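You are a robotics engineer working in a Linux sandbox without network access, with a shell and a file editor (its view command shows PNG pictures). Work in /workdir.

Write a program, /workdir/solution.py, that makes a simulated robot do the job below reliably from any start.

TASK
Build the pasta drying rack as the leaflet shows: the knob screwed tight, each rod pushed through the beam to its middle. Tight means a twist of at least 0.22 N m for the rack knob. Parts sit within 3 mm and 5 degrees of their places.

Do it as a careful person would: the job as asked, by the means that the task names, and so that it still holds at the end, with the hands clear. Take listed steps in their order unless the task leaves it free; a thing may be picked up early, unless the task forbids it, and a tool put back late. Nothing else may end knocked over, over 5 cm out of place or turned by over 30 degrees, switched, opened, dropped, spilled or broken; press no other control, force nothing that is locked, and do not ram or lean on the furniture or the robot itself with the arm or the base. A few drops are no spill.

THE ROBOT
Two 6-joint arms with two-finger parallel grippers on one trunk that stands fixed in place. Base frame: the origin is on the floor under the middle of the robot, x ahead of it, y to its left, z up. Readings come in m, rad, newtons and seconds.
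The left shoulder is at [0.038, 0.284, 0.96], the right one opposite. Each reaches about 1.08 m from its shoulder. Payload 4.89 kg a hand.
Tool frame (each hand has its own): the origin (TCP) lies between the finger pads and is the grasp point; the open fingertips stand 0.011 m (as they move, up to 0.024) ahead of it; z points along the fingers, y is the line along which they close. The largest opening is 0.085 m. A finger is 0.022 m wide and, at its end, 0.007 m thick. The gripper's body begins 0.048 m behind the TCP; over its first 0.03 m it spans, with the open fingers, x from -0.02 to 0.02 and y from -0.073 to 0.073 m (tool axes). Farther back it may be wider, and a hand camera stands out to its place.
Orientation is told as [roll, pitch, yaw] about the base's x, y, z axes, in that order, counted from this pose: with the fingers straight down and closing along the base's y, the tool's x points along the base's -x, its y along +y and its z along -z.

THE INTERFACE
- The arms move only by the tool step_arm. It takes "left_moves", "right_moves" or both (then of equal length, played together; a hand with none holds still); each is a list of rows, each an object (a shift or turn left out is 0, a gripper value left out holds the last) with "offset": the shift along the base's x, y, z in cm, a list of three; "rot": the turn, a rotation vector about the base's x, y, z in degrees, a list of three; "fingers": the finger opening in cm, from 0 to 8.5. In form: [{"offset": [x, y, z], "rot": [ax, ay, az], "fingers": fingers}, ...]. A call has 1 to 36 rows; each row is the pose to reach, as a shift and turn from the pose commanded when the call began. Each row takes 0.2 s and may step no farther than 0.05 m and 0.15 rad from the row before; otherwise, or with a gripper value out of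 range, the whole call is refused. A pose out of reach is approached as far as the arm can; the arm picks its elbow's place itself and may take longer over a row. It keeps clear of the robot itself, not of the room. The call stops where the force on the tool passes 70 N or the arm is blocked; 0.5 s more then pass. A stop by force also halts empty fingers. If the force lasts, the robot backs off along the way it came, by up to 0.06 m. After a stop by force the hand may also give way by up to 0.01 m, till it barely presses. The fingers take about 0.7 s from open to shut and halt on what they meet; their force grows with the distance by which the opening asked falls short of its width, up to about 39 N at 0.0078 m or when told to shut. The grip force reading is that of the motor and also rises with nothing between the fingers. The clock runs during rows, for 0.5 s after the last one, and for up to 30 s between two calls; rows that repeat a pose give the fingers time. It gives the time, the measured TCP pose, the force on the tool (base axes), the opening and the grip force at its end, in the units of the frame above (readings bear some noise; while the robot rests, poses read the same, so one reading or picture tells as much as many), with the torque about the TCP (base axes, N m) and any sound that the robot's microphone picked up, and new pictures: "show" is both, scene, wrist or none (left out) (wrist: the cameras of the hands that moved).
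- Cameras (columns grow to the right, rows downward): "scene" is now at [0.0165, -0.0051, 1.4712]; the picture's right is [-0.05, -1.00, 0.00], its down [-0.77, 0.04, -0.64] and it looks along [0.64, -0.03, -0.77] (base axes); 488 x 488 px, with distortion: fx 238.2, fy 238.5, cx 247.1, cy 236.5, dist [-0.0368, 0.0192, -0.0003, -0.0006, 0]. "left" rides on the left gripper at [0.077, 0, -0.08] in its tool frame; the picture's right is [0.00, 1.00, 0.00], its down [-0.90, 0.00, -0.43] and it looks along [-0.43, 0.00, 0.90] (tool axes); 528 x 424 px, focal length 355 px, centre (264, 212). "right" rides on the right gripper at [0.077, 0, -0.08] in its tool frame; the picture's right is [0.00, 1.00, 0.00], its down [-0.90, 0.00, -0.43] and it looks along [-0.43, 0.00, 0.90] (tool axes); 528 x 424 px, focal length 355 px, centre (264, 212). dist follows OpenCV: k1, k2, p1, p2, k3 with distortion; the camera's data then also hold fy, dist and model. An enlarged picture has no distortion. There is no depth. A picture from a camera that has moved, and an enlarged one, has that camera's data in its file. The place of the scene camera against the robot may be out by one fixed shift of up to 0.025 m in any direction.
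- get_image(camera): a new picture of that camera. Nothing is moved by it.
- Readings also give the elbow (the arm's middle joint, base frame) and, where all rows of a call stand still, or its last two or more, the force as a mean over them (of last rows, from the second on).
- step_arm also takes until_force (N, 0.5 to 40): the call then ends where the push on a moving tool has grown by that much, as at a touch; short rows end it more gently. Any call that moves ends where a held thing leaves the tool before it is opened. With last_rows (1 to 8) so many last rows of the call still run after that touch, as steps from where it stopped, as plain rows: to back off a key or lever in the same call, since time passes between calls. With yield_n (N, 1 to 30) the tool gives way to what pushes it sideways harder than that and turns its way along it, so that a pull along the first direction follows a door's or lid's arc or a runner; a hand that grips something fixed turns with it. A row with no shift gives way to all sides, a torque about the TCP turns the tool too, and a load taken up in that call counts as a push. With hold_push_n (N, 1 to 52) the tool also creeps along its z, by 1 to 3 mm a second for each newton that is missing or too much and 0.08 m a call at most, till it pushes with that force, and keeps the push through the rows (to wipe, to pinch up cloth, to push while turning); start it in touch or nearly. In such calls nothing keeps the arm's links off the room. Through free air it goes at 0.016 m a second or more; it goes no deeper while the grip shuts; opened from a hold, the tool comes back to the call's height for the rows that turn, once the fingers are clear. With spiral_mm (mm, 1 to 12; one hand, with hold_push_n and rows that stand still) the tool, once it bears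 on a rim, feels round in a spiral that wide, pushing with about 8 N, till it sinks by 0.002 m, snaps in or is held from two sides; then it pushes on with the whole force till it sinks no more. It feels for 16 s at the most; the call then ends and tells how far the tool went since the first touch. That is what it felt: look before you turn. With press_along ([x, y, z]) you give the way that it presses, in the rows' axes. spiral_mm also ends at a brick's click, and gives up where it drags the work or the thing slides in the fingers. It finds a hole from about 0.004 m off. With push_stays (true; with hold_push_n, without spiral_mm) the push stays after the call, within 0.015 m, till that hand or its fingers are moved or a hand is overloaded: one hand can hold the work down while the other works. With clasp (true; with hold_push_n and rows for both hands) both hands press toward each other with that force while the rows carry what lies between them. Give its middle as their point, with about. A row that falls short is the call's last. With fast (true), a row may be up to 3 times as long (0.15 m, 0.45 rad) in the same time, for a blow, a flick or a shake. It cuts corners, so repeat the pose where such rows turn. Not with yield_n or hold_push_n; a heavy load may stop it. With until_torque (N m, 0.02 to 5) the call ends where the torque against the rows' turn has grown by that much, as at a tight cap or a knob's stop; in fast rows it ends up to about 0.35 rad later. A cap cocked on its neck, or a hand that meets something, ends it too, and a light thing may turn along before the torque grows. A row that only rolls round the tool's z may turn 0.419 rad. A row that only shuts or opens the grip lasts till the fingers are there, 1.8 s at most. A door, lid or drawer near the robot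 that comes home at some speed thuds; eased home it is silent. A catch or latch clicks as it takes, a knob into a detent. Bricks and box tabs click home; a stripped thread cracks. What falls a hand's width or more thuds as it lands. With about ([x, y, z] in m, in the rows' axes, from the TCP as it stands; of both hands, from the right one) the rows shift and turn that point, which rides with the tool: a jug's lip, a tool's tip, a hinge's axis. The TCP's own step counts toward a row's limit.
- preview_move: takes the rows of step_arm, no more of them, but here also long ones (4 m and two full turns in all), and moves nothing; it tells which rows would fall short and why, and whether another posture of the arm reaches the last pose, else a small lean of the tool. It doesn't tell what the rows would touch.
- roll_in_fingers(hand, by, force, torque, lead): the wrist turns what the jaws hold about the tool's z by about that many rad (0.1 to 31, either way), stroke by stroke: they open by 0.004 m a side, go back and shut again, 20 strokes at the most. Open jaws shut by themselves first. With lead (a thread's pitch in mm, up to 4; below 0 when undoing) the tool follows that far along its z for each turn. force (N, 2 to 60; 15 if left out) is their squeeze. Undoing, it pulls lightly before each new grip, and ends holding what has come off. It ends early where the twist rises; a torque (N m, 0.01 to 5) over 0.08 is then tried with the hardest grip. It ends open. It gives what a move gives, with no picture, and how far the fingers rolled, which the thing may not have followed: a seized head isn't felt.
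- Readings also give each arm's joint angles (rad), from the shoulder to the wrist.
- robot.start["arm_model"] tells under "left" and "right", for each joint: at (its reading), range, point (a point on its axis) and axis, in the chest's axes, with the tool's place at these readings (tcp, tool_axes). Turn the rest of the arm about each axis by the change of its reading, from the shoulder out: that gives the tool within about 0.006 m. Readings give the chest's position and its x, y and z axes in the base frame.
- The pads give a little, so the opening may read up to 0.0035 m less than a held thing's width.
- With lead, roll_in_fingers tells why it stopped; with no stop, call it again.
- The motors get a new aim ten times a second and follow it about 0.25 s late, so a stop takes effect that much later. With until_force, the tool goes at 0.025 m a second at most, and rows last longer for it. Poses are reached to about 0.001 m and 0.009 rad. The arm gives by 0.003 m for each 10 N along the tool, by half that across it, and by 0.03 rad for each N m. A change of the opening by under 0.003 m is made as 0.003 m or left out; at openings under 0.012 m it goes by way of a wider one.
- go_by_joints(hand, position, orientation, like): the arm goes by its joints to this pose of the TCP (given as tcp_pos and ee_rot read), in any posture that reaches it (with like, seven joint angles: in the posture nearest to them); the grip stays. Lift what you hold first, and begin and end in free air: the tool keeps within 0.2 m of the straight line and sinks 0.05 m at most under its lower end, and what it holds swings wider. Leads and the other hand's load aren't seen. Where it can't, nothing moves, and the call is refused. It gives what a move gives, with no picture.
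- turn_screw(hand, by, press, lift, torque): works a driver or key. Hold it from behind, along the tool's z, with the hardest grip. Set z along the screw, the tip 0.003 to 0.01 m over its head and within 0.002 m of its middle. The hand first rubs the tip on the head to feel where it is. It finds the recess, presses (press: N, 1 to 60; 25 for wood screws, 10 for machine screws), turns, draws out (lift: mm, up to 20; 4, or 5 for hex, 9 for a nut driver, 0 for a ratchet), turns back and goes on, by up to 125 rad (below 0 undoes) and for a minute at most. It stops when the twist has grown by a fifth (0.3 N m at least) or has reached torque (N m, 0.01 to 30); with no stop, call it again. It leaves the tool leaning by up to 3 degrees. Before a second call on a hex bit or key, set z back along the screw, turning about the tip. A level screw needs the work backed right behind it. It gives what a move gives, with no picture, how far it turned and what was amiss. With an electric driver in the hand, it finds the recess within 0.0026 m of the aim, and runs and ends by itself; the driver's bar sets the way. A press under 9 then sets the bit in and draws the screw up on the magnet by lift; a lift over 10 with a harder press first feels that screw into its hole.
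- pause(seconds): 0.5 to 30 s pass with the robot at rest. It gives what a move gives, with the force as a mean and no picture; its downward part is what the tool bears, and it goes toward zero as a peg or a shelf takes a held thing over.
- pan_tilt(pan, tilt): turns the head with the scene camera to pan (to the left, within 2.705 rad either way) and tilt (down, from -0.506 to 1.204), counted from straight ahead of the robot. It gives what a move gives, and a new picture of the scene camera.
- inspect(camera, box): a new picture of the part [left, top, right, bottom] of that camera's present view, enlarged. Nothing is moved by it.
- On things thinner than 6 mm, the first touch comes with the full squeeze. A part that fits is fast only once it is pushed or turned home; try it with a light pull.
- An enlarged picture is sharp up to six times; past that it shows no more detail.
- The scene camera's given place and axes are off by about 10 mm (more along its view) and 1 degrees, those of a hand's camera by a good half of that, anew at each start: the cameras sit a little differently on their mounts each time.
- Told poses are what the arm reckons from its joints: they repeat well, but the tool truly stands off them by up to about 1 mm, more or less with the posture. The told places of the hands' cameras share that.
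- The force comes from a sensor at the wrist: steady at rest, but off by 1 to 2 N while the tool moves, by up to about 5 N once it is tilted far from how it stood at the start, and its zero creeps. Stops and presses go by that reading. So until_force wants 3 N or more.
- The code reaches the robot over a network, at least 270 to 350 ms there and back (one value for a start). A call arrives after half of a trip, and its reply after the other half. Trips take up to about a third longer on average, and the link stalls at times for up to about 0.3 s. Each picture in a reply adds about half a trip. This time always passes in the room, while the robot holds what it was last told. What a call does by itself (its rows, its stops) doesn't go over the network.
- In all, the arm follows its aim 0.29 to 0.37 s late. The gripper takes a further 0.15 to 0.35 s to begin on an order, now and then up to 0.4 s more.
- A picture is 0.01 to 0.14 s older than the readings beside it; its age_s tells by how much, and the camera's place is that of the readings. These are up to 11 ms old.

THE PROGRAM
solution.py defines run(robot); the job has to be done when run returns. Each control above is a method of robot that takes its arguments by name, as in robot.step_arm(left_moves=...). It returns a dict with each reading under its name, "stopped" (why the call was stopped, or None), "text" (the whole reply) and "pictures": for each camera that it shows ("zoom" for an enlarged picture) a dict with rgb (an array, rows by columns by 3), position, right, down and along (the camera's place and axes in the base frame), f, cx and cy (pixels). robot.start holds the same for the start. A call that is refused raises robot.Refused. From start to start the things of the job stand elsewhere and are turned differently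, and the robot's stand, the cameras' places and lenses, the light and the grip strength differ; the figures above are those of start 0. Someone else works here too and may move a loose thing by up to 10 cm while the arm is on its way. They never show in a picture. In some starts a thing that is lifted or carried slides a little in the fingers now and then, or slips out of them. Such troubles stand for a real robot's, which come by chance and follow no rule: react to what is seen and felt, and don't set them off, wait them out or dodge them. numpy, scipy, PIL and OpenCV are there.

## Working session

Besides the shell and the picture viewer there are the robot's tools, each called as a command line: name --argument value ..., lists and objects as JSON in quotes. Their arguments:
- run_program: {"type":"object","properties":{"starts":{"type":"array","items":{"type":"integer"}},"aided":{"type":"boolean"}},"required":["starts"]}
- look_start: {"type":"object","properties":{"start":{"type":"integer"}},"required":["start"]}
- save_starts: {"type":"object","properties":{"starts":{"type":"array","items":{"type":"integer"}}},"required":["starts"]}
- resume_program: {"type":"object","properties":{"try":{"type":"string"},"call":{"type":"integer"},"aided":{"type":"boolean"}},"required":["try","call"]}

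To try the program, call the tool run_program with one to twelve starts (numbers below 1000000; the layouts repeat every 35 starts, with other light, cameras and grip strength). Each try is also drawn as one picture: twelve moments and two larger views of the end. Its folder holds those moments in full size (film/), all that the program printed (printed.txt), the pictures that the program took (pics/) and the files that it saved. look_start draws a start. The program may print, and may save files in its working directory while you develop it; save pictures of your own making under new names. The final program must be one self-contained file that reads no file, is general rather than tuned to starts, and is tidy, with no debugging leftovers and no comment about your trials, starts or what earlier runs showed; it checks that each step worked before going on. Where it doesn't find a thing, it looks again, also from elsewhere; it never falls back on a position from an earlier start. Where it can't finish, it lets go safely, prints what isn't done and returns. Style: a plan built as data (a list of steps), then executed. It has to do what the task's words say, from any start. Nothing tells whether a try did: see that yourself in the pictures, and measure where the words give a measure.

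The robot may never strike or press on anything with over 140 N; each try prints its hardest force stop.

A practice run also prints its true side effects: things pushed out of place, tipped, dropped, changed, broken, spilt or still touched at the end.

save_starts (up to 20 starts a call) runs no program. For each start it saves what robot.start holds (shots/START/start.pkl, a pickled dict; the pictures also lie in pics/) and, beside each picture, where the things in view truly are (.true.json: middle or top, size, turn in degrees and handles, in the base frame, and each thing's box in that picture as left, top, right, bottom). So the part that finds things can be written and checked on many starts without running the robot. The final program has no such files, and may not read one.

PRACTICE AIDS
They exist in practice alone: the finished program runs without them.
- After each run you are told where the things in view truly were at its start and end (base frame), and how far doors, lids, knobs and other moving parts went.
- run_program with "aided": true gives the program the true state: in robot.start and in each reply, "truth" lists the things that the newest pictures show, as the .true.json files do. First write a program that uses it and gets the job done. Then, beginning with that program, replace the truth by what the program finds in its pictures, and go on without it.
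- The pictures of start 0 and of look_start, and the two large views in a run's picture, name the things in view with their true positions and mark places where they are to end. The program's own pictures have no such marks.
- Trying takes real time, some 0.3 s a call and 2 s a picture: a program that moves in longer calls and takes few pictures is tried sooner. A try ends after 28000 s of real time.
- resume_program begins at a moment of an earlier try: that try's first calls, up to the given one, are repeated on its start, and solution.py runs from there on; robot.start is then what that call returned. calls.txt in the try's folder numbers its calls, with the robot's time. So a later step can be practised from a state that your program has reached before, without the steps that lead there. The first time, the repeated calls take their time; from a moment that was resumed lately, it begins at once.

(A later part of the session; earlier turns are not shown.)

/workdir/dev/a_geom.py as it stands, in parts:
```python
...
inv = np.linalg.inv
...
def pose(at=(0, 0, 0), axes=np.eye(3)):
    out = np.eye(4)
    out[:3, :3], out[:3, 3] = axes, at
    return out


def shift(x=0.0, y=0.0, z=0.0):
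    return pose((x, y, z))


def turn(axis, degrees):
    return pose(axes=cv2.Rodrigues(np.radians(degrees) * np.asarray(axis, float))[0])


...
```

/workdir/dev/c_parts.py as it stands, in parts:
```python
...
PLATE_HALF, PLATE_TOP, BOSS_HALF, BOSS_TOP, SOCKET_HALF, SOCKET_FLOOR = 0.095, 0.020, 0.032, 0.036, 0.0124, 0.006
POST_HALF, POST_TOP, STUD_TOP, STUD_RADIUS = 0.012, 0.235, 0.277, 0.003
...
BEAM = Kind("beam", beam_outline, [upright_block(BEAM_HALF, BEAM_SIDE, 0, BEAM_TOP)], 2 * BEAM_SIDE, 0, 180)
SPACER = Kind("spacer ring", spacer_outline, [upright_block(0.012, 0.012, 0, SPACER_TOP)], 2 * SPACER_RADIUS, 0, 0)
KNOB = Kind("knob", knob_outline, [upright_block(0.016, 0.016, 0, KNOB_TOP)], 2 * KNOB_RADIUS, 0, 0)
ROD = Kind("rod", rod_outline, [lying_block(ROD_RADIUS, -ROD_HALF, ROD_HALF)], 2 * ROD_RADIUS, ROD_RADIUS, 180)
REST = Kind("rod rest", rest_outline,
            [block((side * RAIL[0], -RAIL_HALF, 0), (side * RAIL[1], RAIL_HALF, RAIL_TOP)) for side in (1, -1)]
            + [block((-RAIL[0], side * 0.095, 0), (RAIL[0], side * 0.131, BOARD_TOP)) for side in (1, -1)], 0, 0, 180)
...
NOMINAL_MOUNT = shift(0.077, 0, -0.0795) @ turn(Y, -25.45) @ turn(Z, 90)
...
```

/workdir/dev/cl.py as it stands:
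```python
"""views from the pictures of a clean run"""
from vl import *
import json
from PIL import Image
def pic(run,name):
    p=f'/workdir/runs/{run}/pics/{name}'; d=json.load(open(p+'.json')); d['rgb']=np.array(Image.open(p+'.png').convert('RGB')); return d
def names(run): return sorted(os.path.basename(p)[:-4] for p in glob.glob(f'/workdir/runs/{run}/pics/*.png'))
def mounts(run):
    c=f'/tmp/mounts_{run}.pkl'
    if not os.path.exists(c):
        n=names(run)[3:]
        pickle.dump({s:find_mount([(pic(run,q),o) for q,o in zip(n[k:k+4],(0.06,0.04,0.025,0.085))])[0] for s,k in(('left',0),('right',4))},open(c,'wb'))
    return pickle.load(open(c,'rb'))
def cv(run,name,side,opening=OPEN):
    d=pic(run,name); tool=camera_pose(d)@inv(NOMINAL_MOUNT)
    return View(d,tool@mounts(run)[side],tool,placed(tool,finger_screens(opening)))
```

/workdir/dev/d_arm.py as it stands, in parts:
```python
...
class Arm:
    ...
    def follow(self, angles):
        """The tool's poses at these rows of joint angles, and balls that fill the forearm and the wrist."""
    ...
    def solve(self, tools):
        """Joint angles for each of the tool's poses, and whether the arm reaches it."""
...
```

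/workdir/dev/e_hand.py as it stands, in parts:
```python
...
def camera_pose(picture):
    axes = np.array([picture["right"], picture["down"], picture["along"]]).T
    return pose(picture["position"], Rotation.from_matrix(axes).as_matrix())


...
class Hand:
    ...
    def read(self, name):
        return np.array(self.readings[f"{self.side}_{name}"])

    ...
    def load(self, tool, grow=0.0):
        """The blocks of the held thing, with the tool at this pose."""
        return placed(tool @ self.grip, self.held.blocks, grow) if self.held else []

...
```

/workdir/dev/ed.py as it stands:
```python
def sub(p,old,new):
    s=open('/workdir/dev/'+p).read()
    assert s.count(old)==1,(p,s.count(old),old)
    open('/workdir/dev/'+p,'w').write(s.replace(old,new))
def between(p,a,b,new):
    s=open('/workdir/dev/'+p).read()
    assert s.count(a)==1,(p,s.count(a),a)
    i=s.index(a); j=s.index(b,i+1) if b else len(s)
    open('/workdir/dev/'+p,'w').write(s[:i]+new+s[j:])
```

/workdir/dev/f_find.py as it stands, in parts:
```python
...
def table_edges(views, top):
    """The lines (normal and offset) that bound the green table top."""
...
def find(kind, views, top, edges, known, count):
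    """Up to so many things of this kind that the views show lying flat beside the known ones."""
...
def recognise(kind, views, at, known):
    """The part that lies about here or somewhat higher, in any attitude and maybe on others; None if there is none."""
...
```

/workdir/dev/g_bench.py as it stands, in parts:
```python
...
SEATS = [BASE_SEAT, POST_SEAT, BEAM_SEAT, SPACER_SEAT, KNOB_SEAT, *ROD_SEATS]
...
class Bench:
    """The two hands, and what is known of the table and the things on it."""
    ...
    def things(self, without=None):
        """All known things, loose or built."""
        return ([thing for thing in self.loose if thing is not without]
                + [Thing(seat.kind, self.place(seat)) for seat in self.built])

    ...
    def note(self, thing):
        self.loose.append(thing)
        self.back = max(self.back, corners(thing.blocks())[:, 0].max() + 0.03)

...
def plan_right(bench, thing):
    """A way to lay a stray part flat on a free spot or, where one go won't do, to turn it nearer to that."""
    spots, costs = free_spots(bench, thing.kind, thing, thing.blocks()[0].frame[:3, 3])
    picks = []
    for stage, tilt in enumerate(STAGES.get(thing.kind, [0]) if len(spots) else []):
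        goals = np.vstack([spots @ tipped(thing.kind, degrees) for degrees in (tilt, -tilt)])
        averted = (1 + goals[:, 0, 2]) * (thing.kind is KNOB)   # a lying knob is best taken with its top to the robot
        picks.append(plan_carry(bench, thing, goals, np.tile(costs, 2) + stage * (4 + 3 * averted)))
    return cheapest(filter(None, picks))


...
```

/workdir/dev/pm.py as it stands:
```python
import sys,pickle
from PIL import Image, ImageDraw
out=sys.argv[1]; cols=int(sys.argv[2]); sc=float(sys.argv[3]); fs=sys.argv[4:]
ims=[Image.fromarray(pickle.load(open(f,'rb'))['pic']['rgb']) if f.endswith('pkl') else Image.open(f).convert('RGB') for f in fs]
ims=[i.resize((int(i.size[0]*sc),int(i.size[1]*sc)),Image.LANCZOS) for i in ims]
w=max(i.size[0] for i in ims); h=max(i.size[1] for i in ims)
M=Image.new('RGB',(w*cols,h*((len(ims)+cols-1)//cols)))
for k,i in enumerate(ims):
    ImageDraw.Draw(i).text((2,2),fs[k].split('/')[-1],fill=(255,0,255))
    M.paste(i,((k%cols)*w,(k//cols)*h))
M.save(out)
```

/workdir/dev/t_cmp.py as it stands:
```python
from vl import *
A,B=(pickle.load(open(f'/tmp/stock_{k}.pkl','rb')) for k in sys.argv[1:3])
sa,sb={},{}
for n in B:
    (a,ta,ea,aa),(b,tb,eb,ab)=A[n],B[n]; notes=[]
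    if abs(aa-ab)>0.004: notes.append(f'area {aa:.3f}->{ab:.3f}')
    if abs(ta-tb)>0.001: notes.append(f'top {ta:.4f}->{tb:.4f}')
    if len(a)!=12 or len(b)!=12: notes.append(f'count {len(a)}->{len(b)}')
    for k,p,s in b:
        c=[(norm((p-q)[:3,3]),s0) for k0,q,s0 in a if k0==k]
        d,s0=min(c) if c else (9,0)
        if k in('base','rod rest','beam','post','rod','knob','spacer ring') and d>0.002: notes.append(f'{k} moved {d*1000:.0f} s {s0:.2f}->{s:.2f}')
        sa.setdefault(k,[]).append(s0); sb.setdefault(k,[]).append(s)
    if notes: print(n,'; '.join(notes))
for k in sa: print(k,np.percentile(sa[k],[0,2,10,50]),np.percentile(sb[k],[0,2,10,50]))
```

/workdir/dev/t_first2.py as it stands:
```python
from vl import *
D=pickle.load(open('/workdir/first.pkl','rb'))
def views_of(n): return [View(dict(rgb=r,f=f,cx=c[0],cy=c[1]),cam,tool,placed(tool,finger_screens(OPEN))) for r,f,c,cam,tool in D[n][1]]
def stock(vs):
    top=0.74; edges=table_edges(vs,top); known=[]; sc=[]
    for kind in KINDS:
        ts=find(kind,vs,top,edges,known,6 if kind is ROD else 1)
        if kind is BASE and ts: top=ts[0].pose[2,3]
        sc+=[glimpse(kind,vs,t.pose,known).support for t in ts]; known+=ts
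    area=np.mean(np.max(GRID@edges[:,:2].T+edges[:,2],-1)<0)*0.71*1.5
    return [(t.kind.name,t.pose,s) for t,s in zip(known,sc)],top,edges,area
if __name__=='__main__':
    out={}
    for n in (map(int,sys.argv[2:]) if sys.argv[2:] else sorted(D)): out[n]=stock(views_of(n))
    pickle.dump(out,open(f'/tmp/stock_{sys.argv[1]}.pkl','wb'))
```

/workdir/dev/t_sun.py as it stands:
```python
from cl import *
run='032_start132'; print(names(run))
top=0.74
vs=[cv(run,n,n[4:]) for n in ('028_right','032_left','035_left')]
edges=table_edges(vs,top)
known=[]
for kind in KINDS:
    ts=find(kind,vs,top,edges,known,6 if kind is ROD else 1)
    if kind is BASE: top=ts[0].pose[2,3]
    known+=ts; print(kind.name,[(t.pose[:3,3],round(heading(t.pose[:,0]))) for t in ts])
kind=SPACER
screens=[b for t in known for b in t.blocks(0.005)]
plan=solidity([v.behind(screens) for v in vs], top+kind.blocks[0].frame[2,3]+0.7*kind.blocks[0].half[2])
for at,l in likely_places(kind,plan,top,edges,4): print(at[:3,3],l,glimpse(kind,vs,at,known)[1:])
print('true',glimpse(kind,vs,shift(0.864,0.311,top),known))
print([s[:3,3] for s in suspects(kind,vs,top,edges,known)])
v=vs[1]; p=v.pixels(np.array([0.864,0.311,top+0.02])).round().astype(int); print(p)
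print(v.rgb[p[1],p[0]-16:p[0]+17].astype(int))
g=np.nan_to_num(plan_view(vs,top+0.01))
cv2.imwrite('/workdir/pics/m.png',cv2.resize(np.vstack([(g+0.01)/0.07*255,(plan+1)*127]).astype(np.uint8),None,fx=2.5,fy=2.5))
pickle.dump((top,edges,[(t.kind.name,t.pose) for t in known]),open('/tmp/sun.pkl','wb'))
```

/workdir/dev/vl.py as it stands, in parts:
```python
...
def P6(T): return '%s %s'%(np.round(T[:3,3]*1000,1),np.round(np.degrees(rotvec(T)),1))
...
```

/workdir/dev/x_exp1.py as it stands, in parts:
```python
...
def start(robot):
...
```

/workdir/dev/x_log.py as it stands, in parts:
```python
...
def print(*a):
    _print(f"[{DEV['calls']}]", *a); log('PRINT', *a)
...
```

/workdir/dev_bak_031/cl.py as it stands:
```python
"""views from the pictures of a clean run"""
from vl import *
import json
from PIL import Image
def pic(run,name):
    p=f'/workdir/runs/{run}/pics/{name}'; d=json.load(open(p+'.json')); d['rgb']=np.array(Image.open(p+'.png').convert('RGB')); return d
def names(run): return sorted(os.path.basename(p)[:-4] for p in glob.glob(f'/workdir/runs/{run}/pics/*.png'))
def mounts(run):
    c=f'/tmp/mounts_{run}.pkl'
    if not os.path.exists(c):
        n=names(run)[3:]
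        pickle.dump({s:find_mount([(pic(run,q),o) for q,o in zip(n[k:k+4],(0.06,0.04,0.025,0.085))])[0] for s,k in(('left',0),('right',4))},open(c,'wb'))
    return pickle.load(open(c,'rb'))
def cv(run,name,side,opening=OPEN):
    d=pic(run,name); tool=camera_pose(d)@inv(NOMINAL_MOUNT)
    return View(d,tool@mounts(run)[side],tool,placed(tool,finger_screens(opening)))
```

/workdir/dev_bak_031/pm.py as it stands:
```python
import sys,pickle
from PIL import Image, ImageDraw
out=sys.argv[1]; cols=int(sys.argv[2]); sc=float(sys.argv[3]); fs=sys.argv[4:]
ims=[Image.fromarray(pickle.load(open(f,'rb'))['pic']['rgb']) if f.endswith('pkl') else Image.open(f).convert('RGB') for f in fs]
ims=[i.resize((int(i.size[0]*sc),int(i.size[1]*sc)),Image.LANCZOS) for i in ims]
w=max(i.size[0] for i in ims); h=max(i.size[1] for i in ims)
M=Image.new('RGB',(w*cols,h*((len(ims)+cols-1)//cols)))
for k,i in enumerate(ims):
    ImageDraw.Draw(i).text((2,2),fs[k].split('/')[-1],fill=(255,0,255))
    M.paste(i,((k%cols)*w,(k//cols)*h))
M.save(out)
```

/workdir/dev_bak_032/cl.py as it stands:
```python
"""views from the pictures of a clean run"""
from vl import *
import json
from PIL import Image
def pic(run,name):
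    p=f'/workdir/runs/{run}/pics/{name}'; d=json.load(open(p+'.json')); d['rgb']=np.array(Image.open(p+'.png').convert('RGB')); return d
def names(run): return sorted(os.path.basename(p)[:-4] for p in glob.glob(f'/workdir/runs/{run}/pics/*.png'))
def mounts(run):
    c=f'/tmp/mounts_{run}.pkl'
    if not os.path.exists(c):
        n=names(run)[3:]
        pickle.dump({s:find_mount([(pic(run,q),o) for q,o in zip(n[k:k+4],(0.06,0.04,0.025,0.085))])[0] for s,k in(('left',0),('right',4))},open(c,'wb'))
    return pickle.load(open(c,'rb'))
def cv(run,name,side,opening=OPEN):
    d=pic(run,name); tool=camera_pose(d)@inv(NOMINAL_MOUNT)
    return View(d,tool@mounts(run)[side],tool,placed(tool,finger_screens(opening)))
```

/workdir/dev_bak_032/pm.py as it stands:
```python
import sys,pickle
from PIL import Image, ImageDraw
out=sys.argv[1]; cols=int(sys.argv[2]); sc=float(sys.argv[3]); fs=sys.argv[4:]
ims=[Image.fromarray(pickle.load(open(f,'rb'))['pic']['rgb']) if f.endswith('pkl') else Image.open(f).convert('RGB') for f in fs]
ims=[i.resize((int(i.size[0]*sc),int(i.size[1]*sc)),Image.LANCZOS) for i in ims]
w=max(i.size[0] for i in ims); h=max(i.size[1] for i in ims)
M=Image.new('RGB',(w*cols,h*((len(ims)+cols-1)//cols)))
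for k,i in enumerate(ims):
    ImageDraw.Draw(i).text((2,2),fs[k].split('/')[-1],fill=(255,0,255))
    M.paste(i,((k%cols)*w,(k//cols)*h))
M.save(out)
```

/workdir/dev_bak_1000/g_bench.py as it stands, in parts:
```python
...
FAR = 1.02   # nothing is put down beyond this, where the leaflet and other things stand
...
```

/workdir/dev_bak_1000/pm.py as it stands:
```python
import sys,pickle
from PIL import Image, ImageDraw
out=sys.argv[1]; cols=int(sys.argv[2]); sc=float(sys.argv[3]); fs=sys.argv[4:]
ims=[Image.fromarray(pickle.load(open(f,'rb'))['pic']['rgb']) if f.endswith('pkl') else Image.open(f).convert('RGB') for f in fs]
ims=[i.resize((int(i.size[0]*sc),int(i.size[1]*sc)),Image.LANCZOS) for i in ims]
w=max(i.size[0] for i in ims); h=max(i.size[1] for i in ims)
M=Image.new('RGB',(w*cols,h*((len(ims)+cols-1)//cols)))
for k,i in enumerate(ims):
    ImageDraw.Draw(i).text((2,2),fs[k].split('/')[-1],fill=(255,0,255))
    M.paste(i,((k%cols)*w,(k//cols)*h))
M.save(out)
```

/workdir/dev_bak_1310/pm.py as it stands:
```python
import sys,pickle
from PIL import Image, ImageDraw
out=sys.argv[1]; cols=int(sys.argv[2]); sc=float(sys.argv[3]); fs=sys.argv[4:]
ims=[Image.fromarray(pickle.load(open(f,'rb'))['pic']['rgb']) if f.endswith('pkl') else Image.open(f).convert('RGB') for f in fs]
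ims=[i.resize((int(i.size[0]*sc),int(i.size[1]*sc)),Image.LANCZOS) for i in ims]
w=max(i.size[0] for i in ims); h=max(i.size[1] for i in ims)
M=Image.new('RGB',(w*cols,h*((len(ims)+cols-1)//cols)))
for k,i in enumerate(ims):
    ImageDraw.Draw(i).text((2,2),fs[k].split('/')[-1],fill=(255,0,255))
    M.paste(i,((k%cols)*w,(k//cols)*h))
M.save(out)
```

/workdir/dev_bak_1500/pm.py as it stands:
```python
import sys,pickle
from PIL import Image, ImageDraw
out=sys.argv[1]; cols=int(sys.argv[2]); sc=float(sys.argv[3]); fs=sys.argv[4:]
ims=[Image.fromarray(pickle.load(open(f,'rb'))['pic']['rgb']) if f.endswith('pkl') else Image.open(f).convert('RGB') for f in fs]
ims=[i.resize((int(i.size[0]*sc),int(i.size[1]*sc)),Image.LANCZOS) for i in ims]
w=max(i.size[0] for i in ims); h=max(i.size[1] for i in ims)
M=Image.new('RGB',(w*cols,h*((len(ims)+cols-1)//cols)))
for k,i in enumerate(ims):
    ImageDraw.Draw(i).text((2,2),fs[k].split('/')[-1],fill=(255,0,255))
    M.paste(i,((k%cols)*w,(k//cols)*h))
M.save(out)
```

View /workdir/runs/032_start138/film.png

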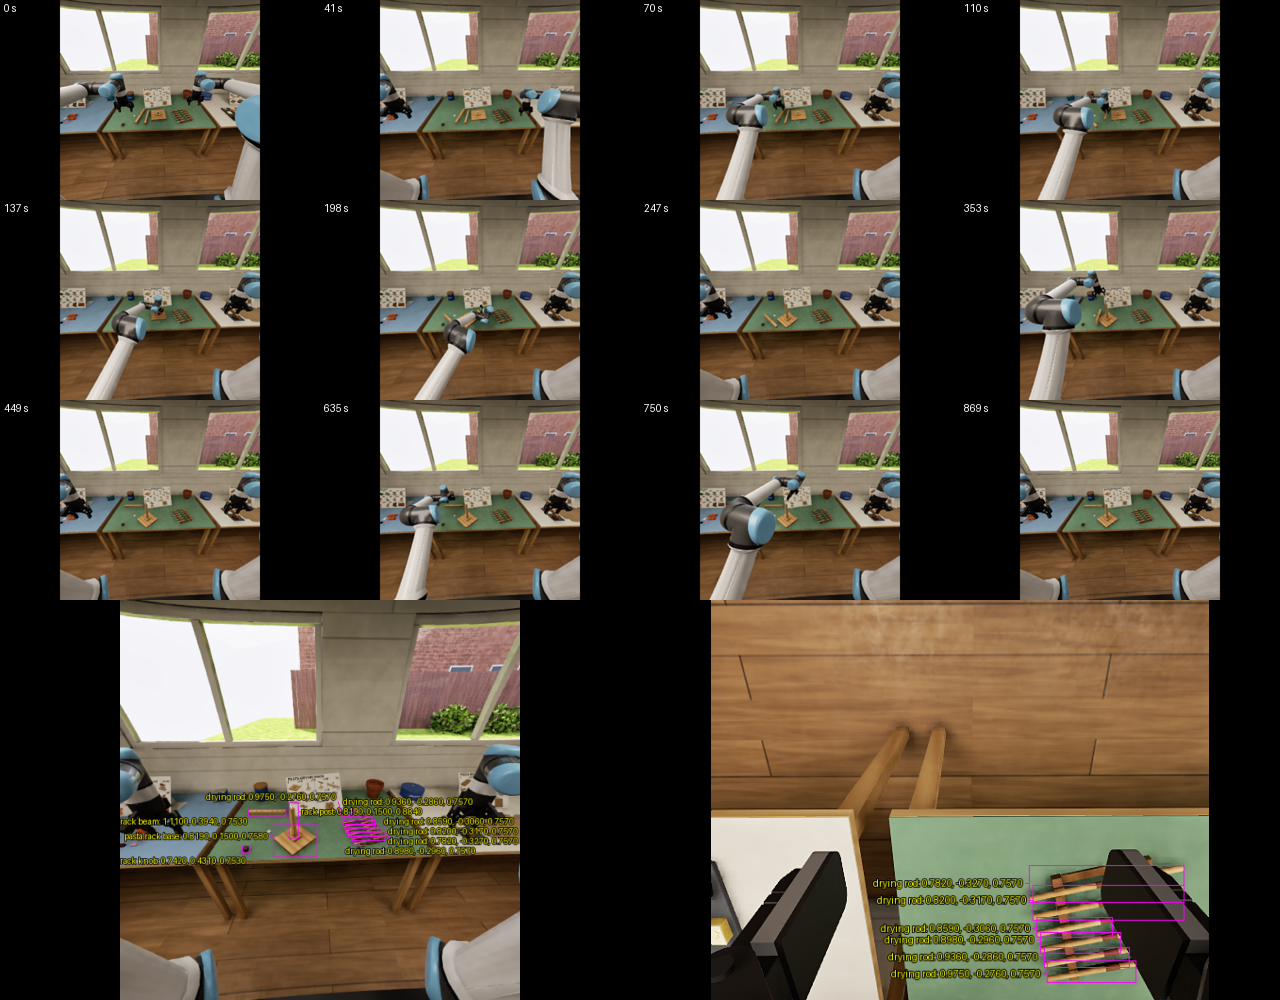

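```bash
cd /workdir/dev; R=/workdir/runs/032_start138/pics; python pm.py /workdir/pics/m2.png 4 0.72 $(for n in 141_left 145_left 153_zoom 157_left 163_left 171_left 175_left 183_left 185_zoom 188_left 193_left 204_left 208_left 211_left 224_left 226_left 235_left 238_zoom 246_left 250_left; do echo $R/$n.png; done)
```

```text
(no output)
```

View /workdir/pics/m2.png

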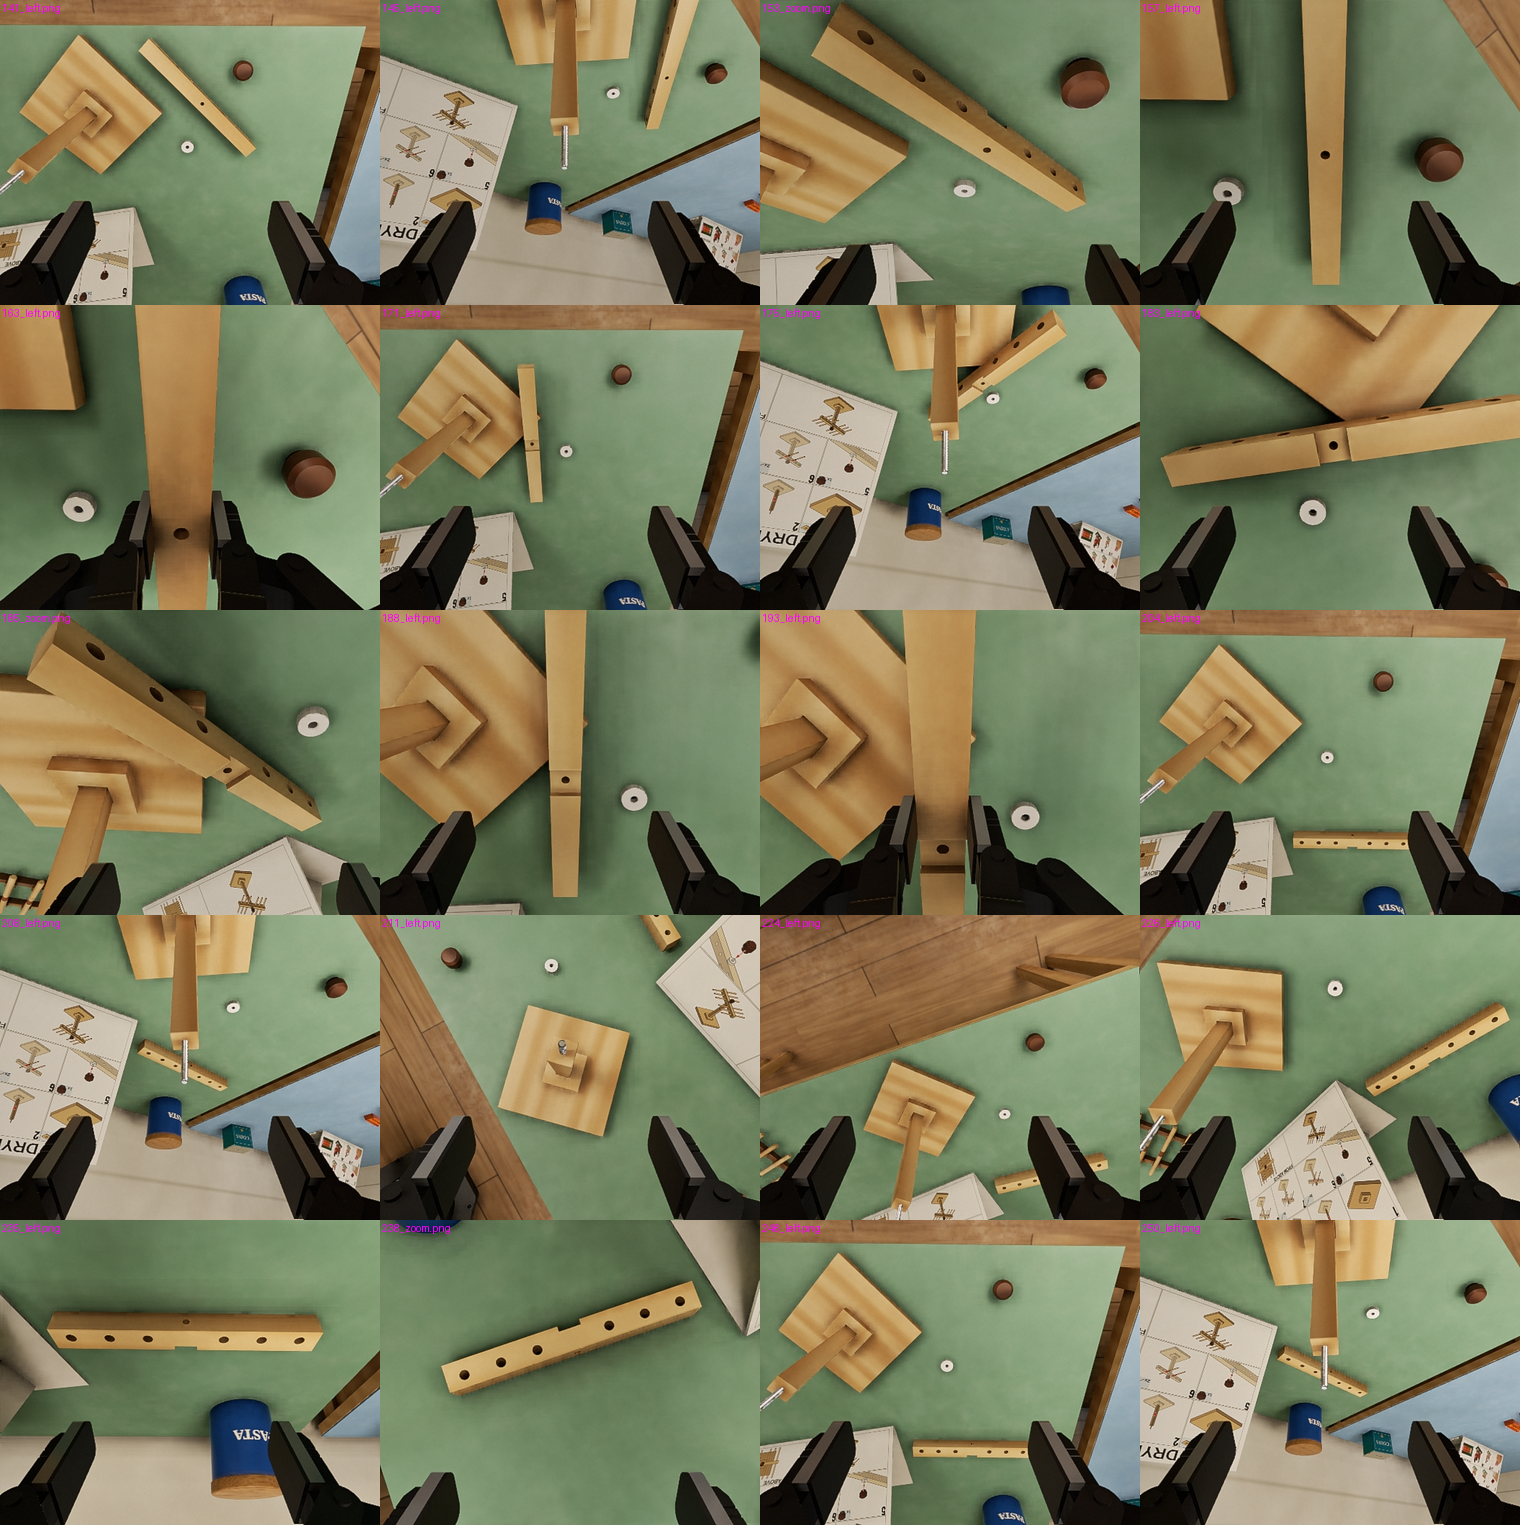

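```bash
cd /workdir/dev; export OMP_NUM_THREADS=1 OPENBLAS_NUM_THREADS=1; cat /tmp/old.txt; ls /tmp/stock_*; cat e_hand.py; sed -n 105,125p g_bench.py | cut -c1-160; grep -n "TO_RIGHT =" -B1 -A12 f_find.py g_bench.py
```

```text
class Trouble(Exception):
    """Something didn't go as it should."""


@dataclass(eq=False)
class Thing:
    kind: Kind
    pose: np.ndarray

    def blocks(self, grow=0.0):
        return placed(self.pose, self.kind.blocks, grow)


def camera_pose(picture):
    axes = np.array([picture["right"], picture["down"], picture["along"]]).T
    return pose(picture["position"], Rotation.from_matrix(axes).as_matrix())


def steps_between(a, b, step):
    distance, angle = gap(a, b)
    count = int(max(distance / step, angle / min(6.0, 300 * step))) + 1
    return [between(a, b, (k + 1) / count) for k in range(count)]


TRUNK = block((-0.3, -0.36, 0), (0.2, 0.36, 1.6))


class Hand:
    """One arm with its gripper and camera. Its poses count as the camera's told place has them."""

    def __init__(self, robot, readings, side):
        self.robot, self.readings, self.side = robot, readings, side
        self.arm = Arm(readings["arm_model"][side], readings["chest position"])
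        self.lens, self.mount, self.offset, self.aim = None, NOMINAL_MOUNT, np.eye(4), self.told
        self.held = None      # the kind of thing in the fingers
        self.grip = None      # its pose in the tool's frame
        self.home = None      # the place that it was taken from
        self.way_out = None   # the pose to draw back to from close work
        self.steadying = False   # it holds the post of the rack
        self.in_vain = []     # poses at which it failed to take a thing

    def call(self, control, **arguments):
        reply = getattr(self.robot, control)(**arguments)
        self.readings.update(reply)
        return reply

    def read(self, name):
        return np.array(self.readings[f"{self.side}_{name}"])

    @property
    def told(self):
        return pose(self.read("tcp_pos"), Rotation.from_euler("xyz", self.read("ee_rot")).as_matrix()) @ DOWN

    @property
    def tool(self):
        return self.told @ self.offset

    @property
    def target(self):
        return self.aim @ self.offset

    @property
    def opening(self):
        return float(np.clip(self.read("opening"), 0, OPEN))

    @property
    def angles(self):
        return self.read("joint angles")[self.arm.joints]

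    def load(self, tool, grow=0.0):
        """The blocks of the held thing, with the tool at this pose."""
        return placed(tool @ self.grip, self.held.blocks, grow) if self.held else []

    def blocks(self, angles):
        """Blocks round this arm, for the other one to keep away from."""
        (tool,), (balls,) = self.arm.follow(angles[None])
        hand = [block((-0.045, -0.045, -0.25), (0.1, 0.045, -0.07)),
                block((-0.02, -0.075, -0.08), (0.02, 0.075, 0.024))]
        return [Block(pose(ball[:3]), np.full(3, 0.055)) for ball in balls] + placed(tool, hand)

    def room(self, angles, opening, blocks, load=()):
        """How far arm, hand and load keep from the blocks and from the robot itself at each row of joint angles."""
        tools, arm = self.arm.follow(angles)
        hand = carried(tools, np.vstack([hand_balls(opening), *load]))
        apart = norm(hand[:, 5:, None, :3] - arm[:, None, :8, :3], axis=-1) - hand[:, 5:, None, 3]
        return np.min([clearance(np.concatenate([arm, hand], 1), blocks), apart.min((1, 2)) - 0.04,
                       clearance(hand, [TRUNK])], 0)

    def effort(self, tools, opening, blocks, margin=0.002):
        """How awkward each of these poses is for the arm; endless where it lacks the reach or the room."""
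        angles, _ = self.arm.solve(tools)
        slack = np.minimum(angles - self.arm.low, self.arm.high - angles).min(1)
        good = slack > 0.15
        if good.any():
            good[good] = self.room(angles[good], opening, blocks) > margin
        return np.where(good, 0.3 * np.abs(angles[:, 5]) + 2 * np.maximum(0.5 - slack, 0), np.inf)

    def play(self, tools, opening=None, **options):
        """Takes the tool through these poses, a row each. Returns why it stopped short, if it did."""
        for first in range(0, len(tools), 26):
            way = [tool @ inv(self.offset) for tool in tools[first:first + 26]]
            rows = [{"offset": (100 * (to[:3, 3] - self.aim[:3, 3])).tolist(),
                     "rot": np.degrees(rotvec(to @ inv(self.aim))).tolist()} for to in way]
            if opening is not None:
                rows[0]["fingers"] = 100 * opening
            stopped = self.call("step_arm", **{f"{self.side}_moves": rows}, **options)["stopped"]
            if stopped:
                fine = [p for a, b in zip([self.aim] + way, way) for p in steps_between(a, b, 0.0002)]
                self.aim = min(fine, key=lambda p: norm(p[:3, 3] - self.read("tcp_pos")))
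            else:
                self.aim = way[-1]
            distance, angle = gap(self.aim, self.told)
            if distance > 0.012 or angle > 4:
                self.aim, stopped = self.told, stopped or "fell short"
            self.check_load()
            if stopped:
                return stopped
        return None

    def straight(self, goal, step=0.02, rest=0, **options):
        """Goes straight to a pose, or from each to the next of several."""
        way = [self.target, *np.reshape(goal, (-1, 4, 4))]
        rows = [p for a, b in zip(way, way[1:]) for p in steps_between(a, b, step)]
        return self.play(rows + way[-1:] * rest, **options)

    def glide(self, goal, step=0.02, rest=0, opening=None):
        """The same through free air."""
        stopped = self.straight(goal, step, rest, opening=opening)
        if stopped:
            raise Trouble(f"the {self.side} hand was stopped: {stopped}")

    def travel(self, goal, blocks, opening=None):
        """Goes to a pose by a way that keeps clear of the blocks."""
        (end,), (reached,) = self.arm.solve([goal])
        if not reached:
            raise Trouble(f"the {self.side} arm doesn't reach there")
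        load = fill(self.load(np.eye(4)), 0.025) if self.held else ()
        widest = max(self.opening, opening or 0)
        start = self.angles
        least = self.room(np.array([start, end]), widest, blocks, load) - 0.002
        if least[1] < -0.005:
            raise Trouble(f"there is no room for the {self.side} hand")

        def spaced(a, b):
            return np.linspace(a, b, 2 + int(norm(b - a) / 0.02))

        def free(a, b):
            angles = spaced(a, b)
            needed = np.minimum(least[0] + 0.05 * norm(angles - start, axis=1),
                                least[1] + 0.05 * norm(angles - end, axis=1))
            return (np.all((angles >= np.minimum(self.arm.low, start)) & (angles <= np.maximum(self.arm.high, start)))
                    and np.all(self.room(angles, widest, blocks, load) > np.minimum(needed, 0.03)))

        way = find_route(start, end, free)
        if way is None:
            raise Trouble(f"the {self.side} arm finds no way")
        rows = []
        for a, b in zip(way, way[1:]):
            tools = self.arm.follow(spaced(a, b))[0]
            spans = np.array([gap(p, q) for p, q in zip(tools, tools[1:])]) / (0.035, 6.0)
            count = int(spans.max() * len(spans)) + 1
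            rows += [*self.arm.follow(np.linspace(a, b, count + 1)[1:])[0], tools[-1]]
        self.way_out = None
        stopped = self.play(rows[:-2] + [goal] * 3, opening)
        self.aim = self.told
        if stopped:
            raise Trouble(f"the {self.side} arm was stopped on its way: {stopped}")

    def settle(self, goal, point, way):
        """Comes up to the goal along this way, and again with a better aim till the tool's point is on its line."""
        for _ in range(4):
            self.play(steps_between(self.target, pose(-0.007 * way) @ goal, 0.02)
                      + [pose(-0.0035 * way) @ goal, goal, goal])
            miss = apply(goal, point) - apply(self.tool, point)
            miss -= (miss @ way) * way
            if not 0.0003 < norm(miss) < 0.005:
                break
            self.aim = pose(-0.9 * miss) @ self.aim

    def set_fingers(self, opening):
        self.call("step_arm", **{f"{self.side}_moves": [{"fingers": 100 * opening}]})

    def check_load(self):
        if self.held and self.opening < self.held.width - 0.006:
            name, self.held = self.held.name, None
            raise Trouble(f"the {name} slipped out of the fingers")

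    def let_go(self, opening):
        """Opens the fingers and draws them back."""
        self.held, self.steadying = None, False
        self.set_fingers(opening)
        self.aim = self.told
        self.way_out = self.target @ shift(z=-0.06)
        self.glide(self.way_out)

    def picture(self, box=None):
        if box is None:
            return self.call("get_image", camera=self.side)["pictures"][self.side]
        return self.call("inspect", camera=self.side, box=[int(b) for b in box])["pictures"]["zoom"]

    def calibrate(self):
        """Finds how the camera sits on the hand, from pictures of the empty fingers."""
        shots = []
        for opening, close_up in ((0.06, False), (0.04, True), (0.025, True), (OPEN, False)):
            self.call("step_arm", **{f"{self.side}_moves": [{"fingers": 100 * opening}] * 7})
            if not shots:
                self.lens = self.picture()
            height, width = self.lens["rgb"].shape[:2]
            box = (width / 4, height / 2, 3 * width / 4, height) if close_up else None
            shots.append((self.picture(box) if shots else self.lens, self.opening))
        self.mount, support = find_mount(shots)
        return support > PLAUSIBLE

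    def look(self, blocks=None):
        """A view from the hand's camera; if blocks are given, enlarged to just hold them."""
        box = None
        if blocks:
            whole = View(self.lens, self.tool @ self.mount)
            pixels = np.clip(whole.pixels(fill(blocks, 0.05)[:, :3]), 0, whole.size)
            share = np.clip(np.max((pixels.max(0) - pixels.min(0) + 12) / whole.size), 0.2, 1)
            corner = np.clip((pixels.max(0) + pixels.min(0) - share * whole.size) / 2, 0, (1 - share) * whole.size)
            box = np.r_[corner, corner + share * whole.size] if share < 0.9 else None
        picture = self.picture(box)
        tool = camera_pose(picture) @ inv(NOMINAL_MOUNT)
        self.offset = inv(self.told) @ tool
        return View(picture, tool @ self.mount, tool, placed(tool, finger_screens(self.opening)))

    def regard(self, *views):
        """Measures how the held thing sits in the fingers."""
        fitted = find_grip(self.held, self.grip, views or [self.look(self.load(self.tool, 0.006))])
        if fitted.quality > PLAUSIBLE:
            self.grip = fitted.pose @ self.grip
        return fitted.quality > PLAUSIBLE
TO_BUILD = {POST: grasps(POST, 0.08 * X, FINGERS[POST][:1], (45,)),
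            BEAM: grasps(BEAM, 0.02 * Z, FINGERS[BEAM], (0, -10)),
            SPACER: grasps(SPACER, 0.004 * Z, FINGERS[SPACER], (0, -15)),
            KNOB: grasps(KNOB, 0.016 * Z, FINGERS[KNOB], (0,)),
            ROD: grasps(ROD, 0 * X, FINGERS[ROD], (-32,))}
# A fallen knob or spacer is turned about the line on which the fingers close, a fallen beam is taken by its top edges.
# Spacer and beam may be set down tipped so far that they fall on the next face. STAGES: these tilts, the best first.
TO_RIGHT = {KNOB: all_round(KNOB, 0.0145, 0.006), SPACER: all_round(SPACER, SPACER_TOP / 2, 0.005) + TO_CARRY[SPACER],
            BEAM: [grasp._replace(tool=inv(tipped(BEAM, roll)) @ grasp.tool)
                   for roll, floor, opening in ((0, 0.013, 0.04), (90, 0.018, 0.036), (-90, 0.018, 0.036),
                                                (180, 0.022, 0.032))
                   for grasp in grasps(BEAM, 0.02 * Z, [(floor, opening)], LEANS[:5],
                                       offsets=(0.026, -0.026, 0.07, -0.07))]}
STAGES = {KNOB: (0, 90), SPACER: (0, 40, 140), BEAM: (0, 34, 124, 90, 180)}


def spins(kind, up=Z):
    """The turns under which a lying part can be taken, and what speaks against each.

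    A long part that lies far off is taken with the hand leaning sideways; a square one tips up as the fingers shut.
    """
g_bench.py-111-# Spacer and beam may be set down tipped so far that they fall on the next face. STAGES: these tilts, the best first.
g_bench.py:112:TO_RIGHT = {KNOB: all_round(KNOB, 0.0145, 0.006), SPACER: all_round(SPACER, SPACER_TOP / 2, 0.005) + TO_CARRY[SPACER],
g_bench.py-113-            BEAM: [grasp._replace(tool=inv(tipped(BEAM, roll)) @ grasp.tool)
g_bench.py-114-                   for roll, floor, opening in ((0, 0.013, 0.04), (90, 0.018, 0.036), (-90, 0.018, 0.036),
g_bench.py-115-                                                (180, 0.022, 0.032))
g_bench.py-116-                   for grasp in grasps(BEAM, 0.02 * Z, [(floor, opening)], LEANS[:5],
g_bench.py-117-                                       offsets=(0.026, -0.026, 0.07, -0.07))]}
g_bench.py-118-STAGES = {KNOB: (0, 90), SPACER: (0, 40, 140), BEAM: (0, 34, 124, 90, 180)}
g_bench.py-119-
g_bench.py-120-
g_bench.py-121-def spins(kind, up=Z):
g_bench.py-122-    """The turns under which a lying part can be taken, and what speaks against each.
g_bench.py-123-
g_bench.py-124-    A long part that lies far off is taken with the hand leaning sideways; a square one tips up as the fingers shut.ls: cannot access '/tmp/stock_*': No such file or directory
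```

```bash
cd /workdir/dev; export OMP_NUM_THREADS=1 OPENBLAS_NUM_THREADS=1; cat > t_138.py <<'E'
from cl import *
run='032_start138'; top=0.738
st=pickle.load(open('/workdir/shots/0/start.pkl','rb'))
tools=lambda n: camera_pose(pic(run,n))@inv(NOMINAL_MOUNT)
for n in ('157_left','163_left','188_left','193_left'): print(n,P6(tools(n)))
L=open(f'/workdir/runs/{run}/calls.txt').read().split('\n')
print('\n'.join(L[122:165]))
E
python t_138.py; cat /tmp/old.txt; ps aux | grep t_first | head -3
```

```text
157_left [799.  357.5 850.9] [  68.8 -166.1    0.3]
163_left [799.3 358.3 832.3] [-68.7 165.9   0.2]
188_left [850.9 278.7 884.9] [   0.4 -173.1   10.1]
193_left [842.8 270.6 865.6] [  -0.3 -172.9   10. ]
123 287.1 s get_image
124 294.6 s step_arm
125 294.9 s get_image
126 296.7 s step_arm
127 299.4 s step_arm
128 301.6 s step_arm
129 304.0 s step_arm
130 304.3 s get_image
131 307.3 s step_arm
132 312.4 s step_arm
133 316.2 s step_arm
134 316.5 s get_image
135 320.5 s step_arm
136 324.3 s step_arm
137 324.6 s get_image
138 328.2 s step_arm
139 328.5 s get_image
140 332.6 s step_arm
141 333.0 s get_image
142 339.3 s step_arm
143 341.1 s step_arm
144 341.4 s get_image
145 352.6 s step_arm
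146 356.4 s step_arm
147 356.7 s get_image
148 363.1 s step_arm
149 363.5 s inspect
150 372.2 s step_arm
151 372.6 s get_image
152 374.9 s step_arm
153 377.7 s step_arm
154 379.3 s step_arm
155 381.4 s step_arm
156 381.8 s get_image
157 392.9 s step_arm
158 399.0 s step_arm
159 402.6 s step_arm
160 408.4 s step_arm
161 412.2 s step_arm
162 412.5 s get_image
163 416.5 s step_arm
164 420.2 s step_arm
165 420.6 s get_image
agent    14953  0.0  0.0   4320  2680 ?        S    19:16   0:00 grep t_first
```

```bash
cd /workdir/dev; export OMP_NUM_THREADS=1 OPENBLAS_NUM_THREADS=1; cat > t_138.py <<'E'
from cl import *
run='032_start138'; top=0.738
class R: start=pickle.load(open('/workdir/shots/208/start.pkl','rb'))
b=Bench(R); b.top=top
vs=[cv(run,n,n[4:]) for n in ('168_right','171_left','173_left')]
b.edges=table_edges(vs,top)
b.rack=shift(0.819,0.150,top+POST_TOP+SOCKET_FLOOR)@turn(Z,-45); b.built=SEATS[:2]
for kind in (REST,ROD,KNOB,SPACER):
    for t in find(kind,vs,top,b.edges,b.things(),6 if kind is ROD else 1): b.note(t)
beam=recognise(BEAM,[cv(run,'183_left','left'),cv(run,'185_zoom','left')],shift(0.85,0.28,top)@turn(Z,4),b.things())
print(P6(beam.pose)); b.note(beam)
p=plan_right(b,beam); print(p.cost,p.side,'take',P6(beam.pose@p.spin@p.grasp.tool),'goal',P6(p.goal),'tool',P6(p.goal@p.grasp.tool))
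h=b.hands[p.side]; a,_=h.arm.solve([shift(z=0.06)@beam.pose@p.spin@p.grasp.tool,shift(z=0.05)@p.goal@p.grasp.tool]); print(a)
print(h.arm.follow(np.linspace(a[0],a[1],10))[0][:,:3,3])
E
python t_138.py; cat /tmp/old.txt
```

```text
[866.1 268.  786. ] [173.2   0.1 -10.1]
10.818747475387916 left take [842.1 269.9 804.7] [   0.1 -173.1    9.9] goal [967.6 360.  765.6] [93.5 93.5 49.7] tool [954.4 334.  774.4] [-93.5  93.5 -49.7]
[[-0.014  0.898  0.956  1.736  1.458 -0.019]
 [-0.07   1.054  1.361  3.391  1.513  1.532]]
[[0.842 0.27  0.865]
 [0.87  0.277 0.846]
 [0.895 0.284 0.831]
 [0.916 0.291 0.82 ]
 [0.933 0.298 0.813]
 [0.947 0.306 0.81 ]
 [0.956 0.313 0.809]
 [0.96  0.32  0.812]
 [0.96  0.327 0.817]
 [0.954 0.334 0.824]]

real	4m54.434s
user	4m50.156s
sys	0m4.365s
```

```bash
cd /workdir/dev; export OMP_NUM_THREADS=1 OPENBLAS_NUM_THREADS=1; cat > /tmp/e2.py <<'E'
import sys; sys.path.insert(0,'/workdir/dev')
from ed import *
sub('g_bench.py','''    picks = []
    for stage, tilt''','''    costs, picks = costs + 30 * np.maximum(spots[:, 0, 3] - (FAR - 0.12), 0), []   # it may tumble on, out of reach
    for stage, tilt''')
E
python /tmp/e2.py; python t_138.py | head -2; python t_sun.py | tail -n +2 | head -22; time python t_first2.py new; python t_cmp.py old new
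```

```text
[866.1 268.  786. ] [173.2   0.1 -10.1]
10.939997775115957 left take [842.1 269.9 804.7] [   0.1 -173.1    9.9] goal [883.8 469.2 765.6] [-120.6   32.3  -17.2] tool [854.7 470.8 774.4] [ 38.2 142.7  75.9]
base [(array([ 0.884, -0.068,  0.739]), 74)]
rod rest [(array([ 0.862, -0.357,  0.739]), 110)]
beam [(array([0.854, 0.189, 0.739]), 178)]
post [(array([0.731, 0.115, 0.751]), -2)]
rod [(array([ 0.808, -0.378,  0.756]), 110), (array([ 0.846, -0.365,  0.756]), 110), (array([ 0.922, -0.337,  0.756]), 110), (array([ 0.884, -0.351,  0.756]), 110), (array([ 0.771, -0.392,  0.756]), 110), (array([ 0.959, -0.323,  0.756]), 110)]
knob [(array([0.744, 0.331, 0.739]), 0)]
spacer ring [(array([0.862, 0.31 , 0.739]), 0)]
[ 1.128 -0.144  0.739] 0.5089564 (np.float32(0.19399238), np.float64(0.15538496043662434), 114)
[ 1.128 -0.018  0.739] 0.39463735 (np.float32(0.5324223), np.float64(0.5096528235690478), 94)
[ 0.813 -0.507  0.739] 0.39296055 (0.0, 0.0, 10)
[ 0.852 -0.492  0.739] 0.38647977 (np.float32(0.0424947), np.float64(0.10700428323357945), 13)
true Fit(pose=array([[1.   , 0.   , 0.   , 0.864],
       [0.   , 1.   , 0.   , 0.311],
       [0.   , 0.   , 1.   , 0.739],
       [0.   , 0.   , 0.   , 1.   ]]), support=0.0, weakest=0.0, count=0)
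[array([ 0.867, -0.054,  0.739]), array([ 0.885, -0.09 ,  0.739]), array([1.005, 0.51 , 0.739]), array([0.951, 0.135, 0.739])]
[253 188]
[[227 254 255]
 [226 255 255]
 [225 255 255]
 [224 255 255]
 [224 254 254]
107 count 11->11
132 count 11->12; post moved 235 s 0.63->0.93; spacer ring moved 9000 s 0.00->0.86
base [0.666 0.867 0.951 0.991] [0.874 0.904 0.959 0.991]
rod rest [0.589 0.643 0.689 0.749] [0.589 0.643 0.689 0.749]
beam [0.804 0.817 0.862 0.954] [0.804 0.832 0.868 0.954]
post [0.63  0.707 0.792 0.949] [0.708 0.722 0.824 0.949]
rod [0.75  0.829 0.911 0.978] [0.75  0.829 0.911 0.978]
knob [0.834 0.846 0.897 0.942] [0.834 0.846 0.894 0.942]
spacer ring [0.    0.817 0.835 0.897] [0.817 0.817 0.838 0.897]
real	5m1.802s
user	4m58.160s
sys	0m4.294s
```

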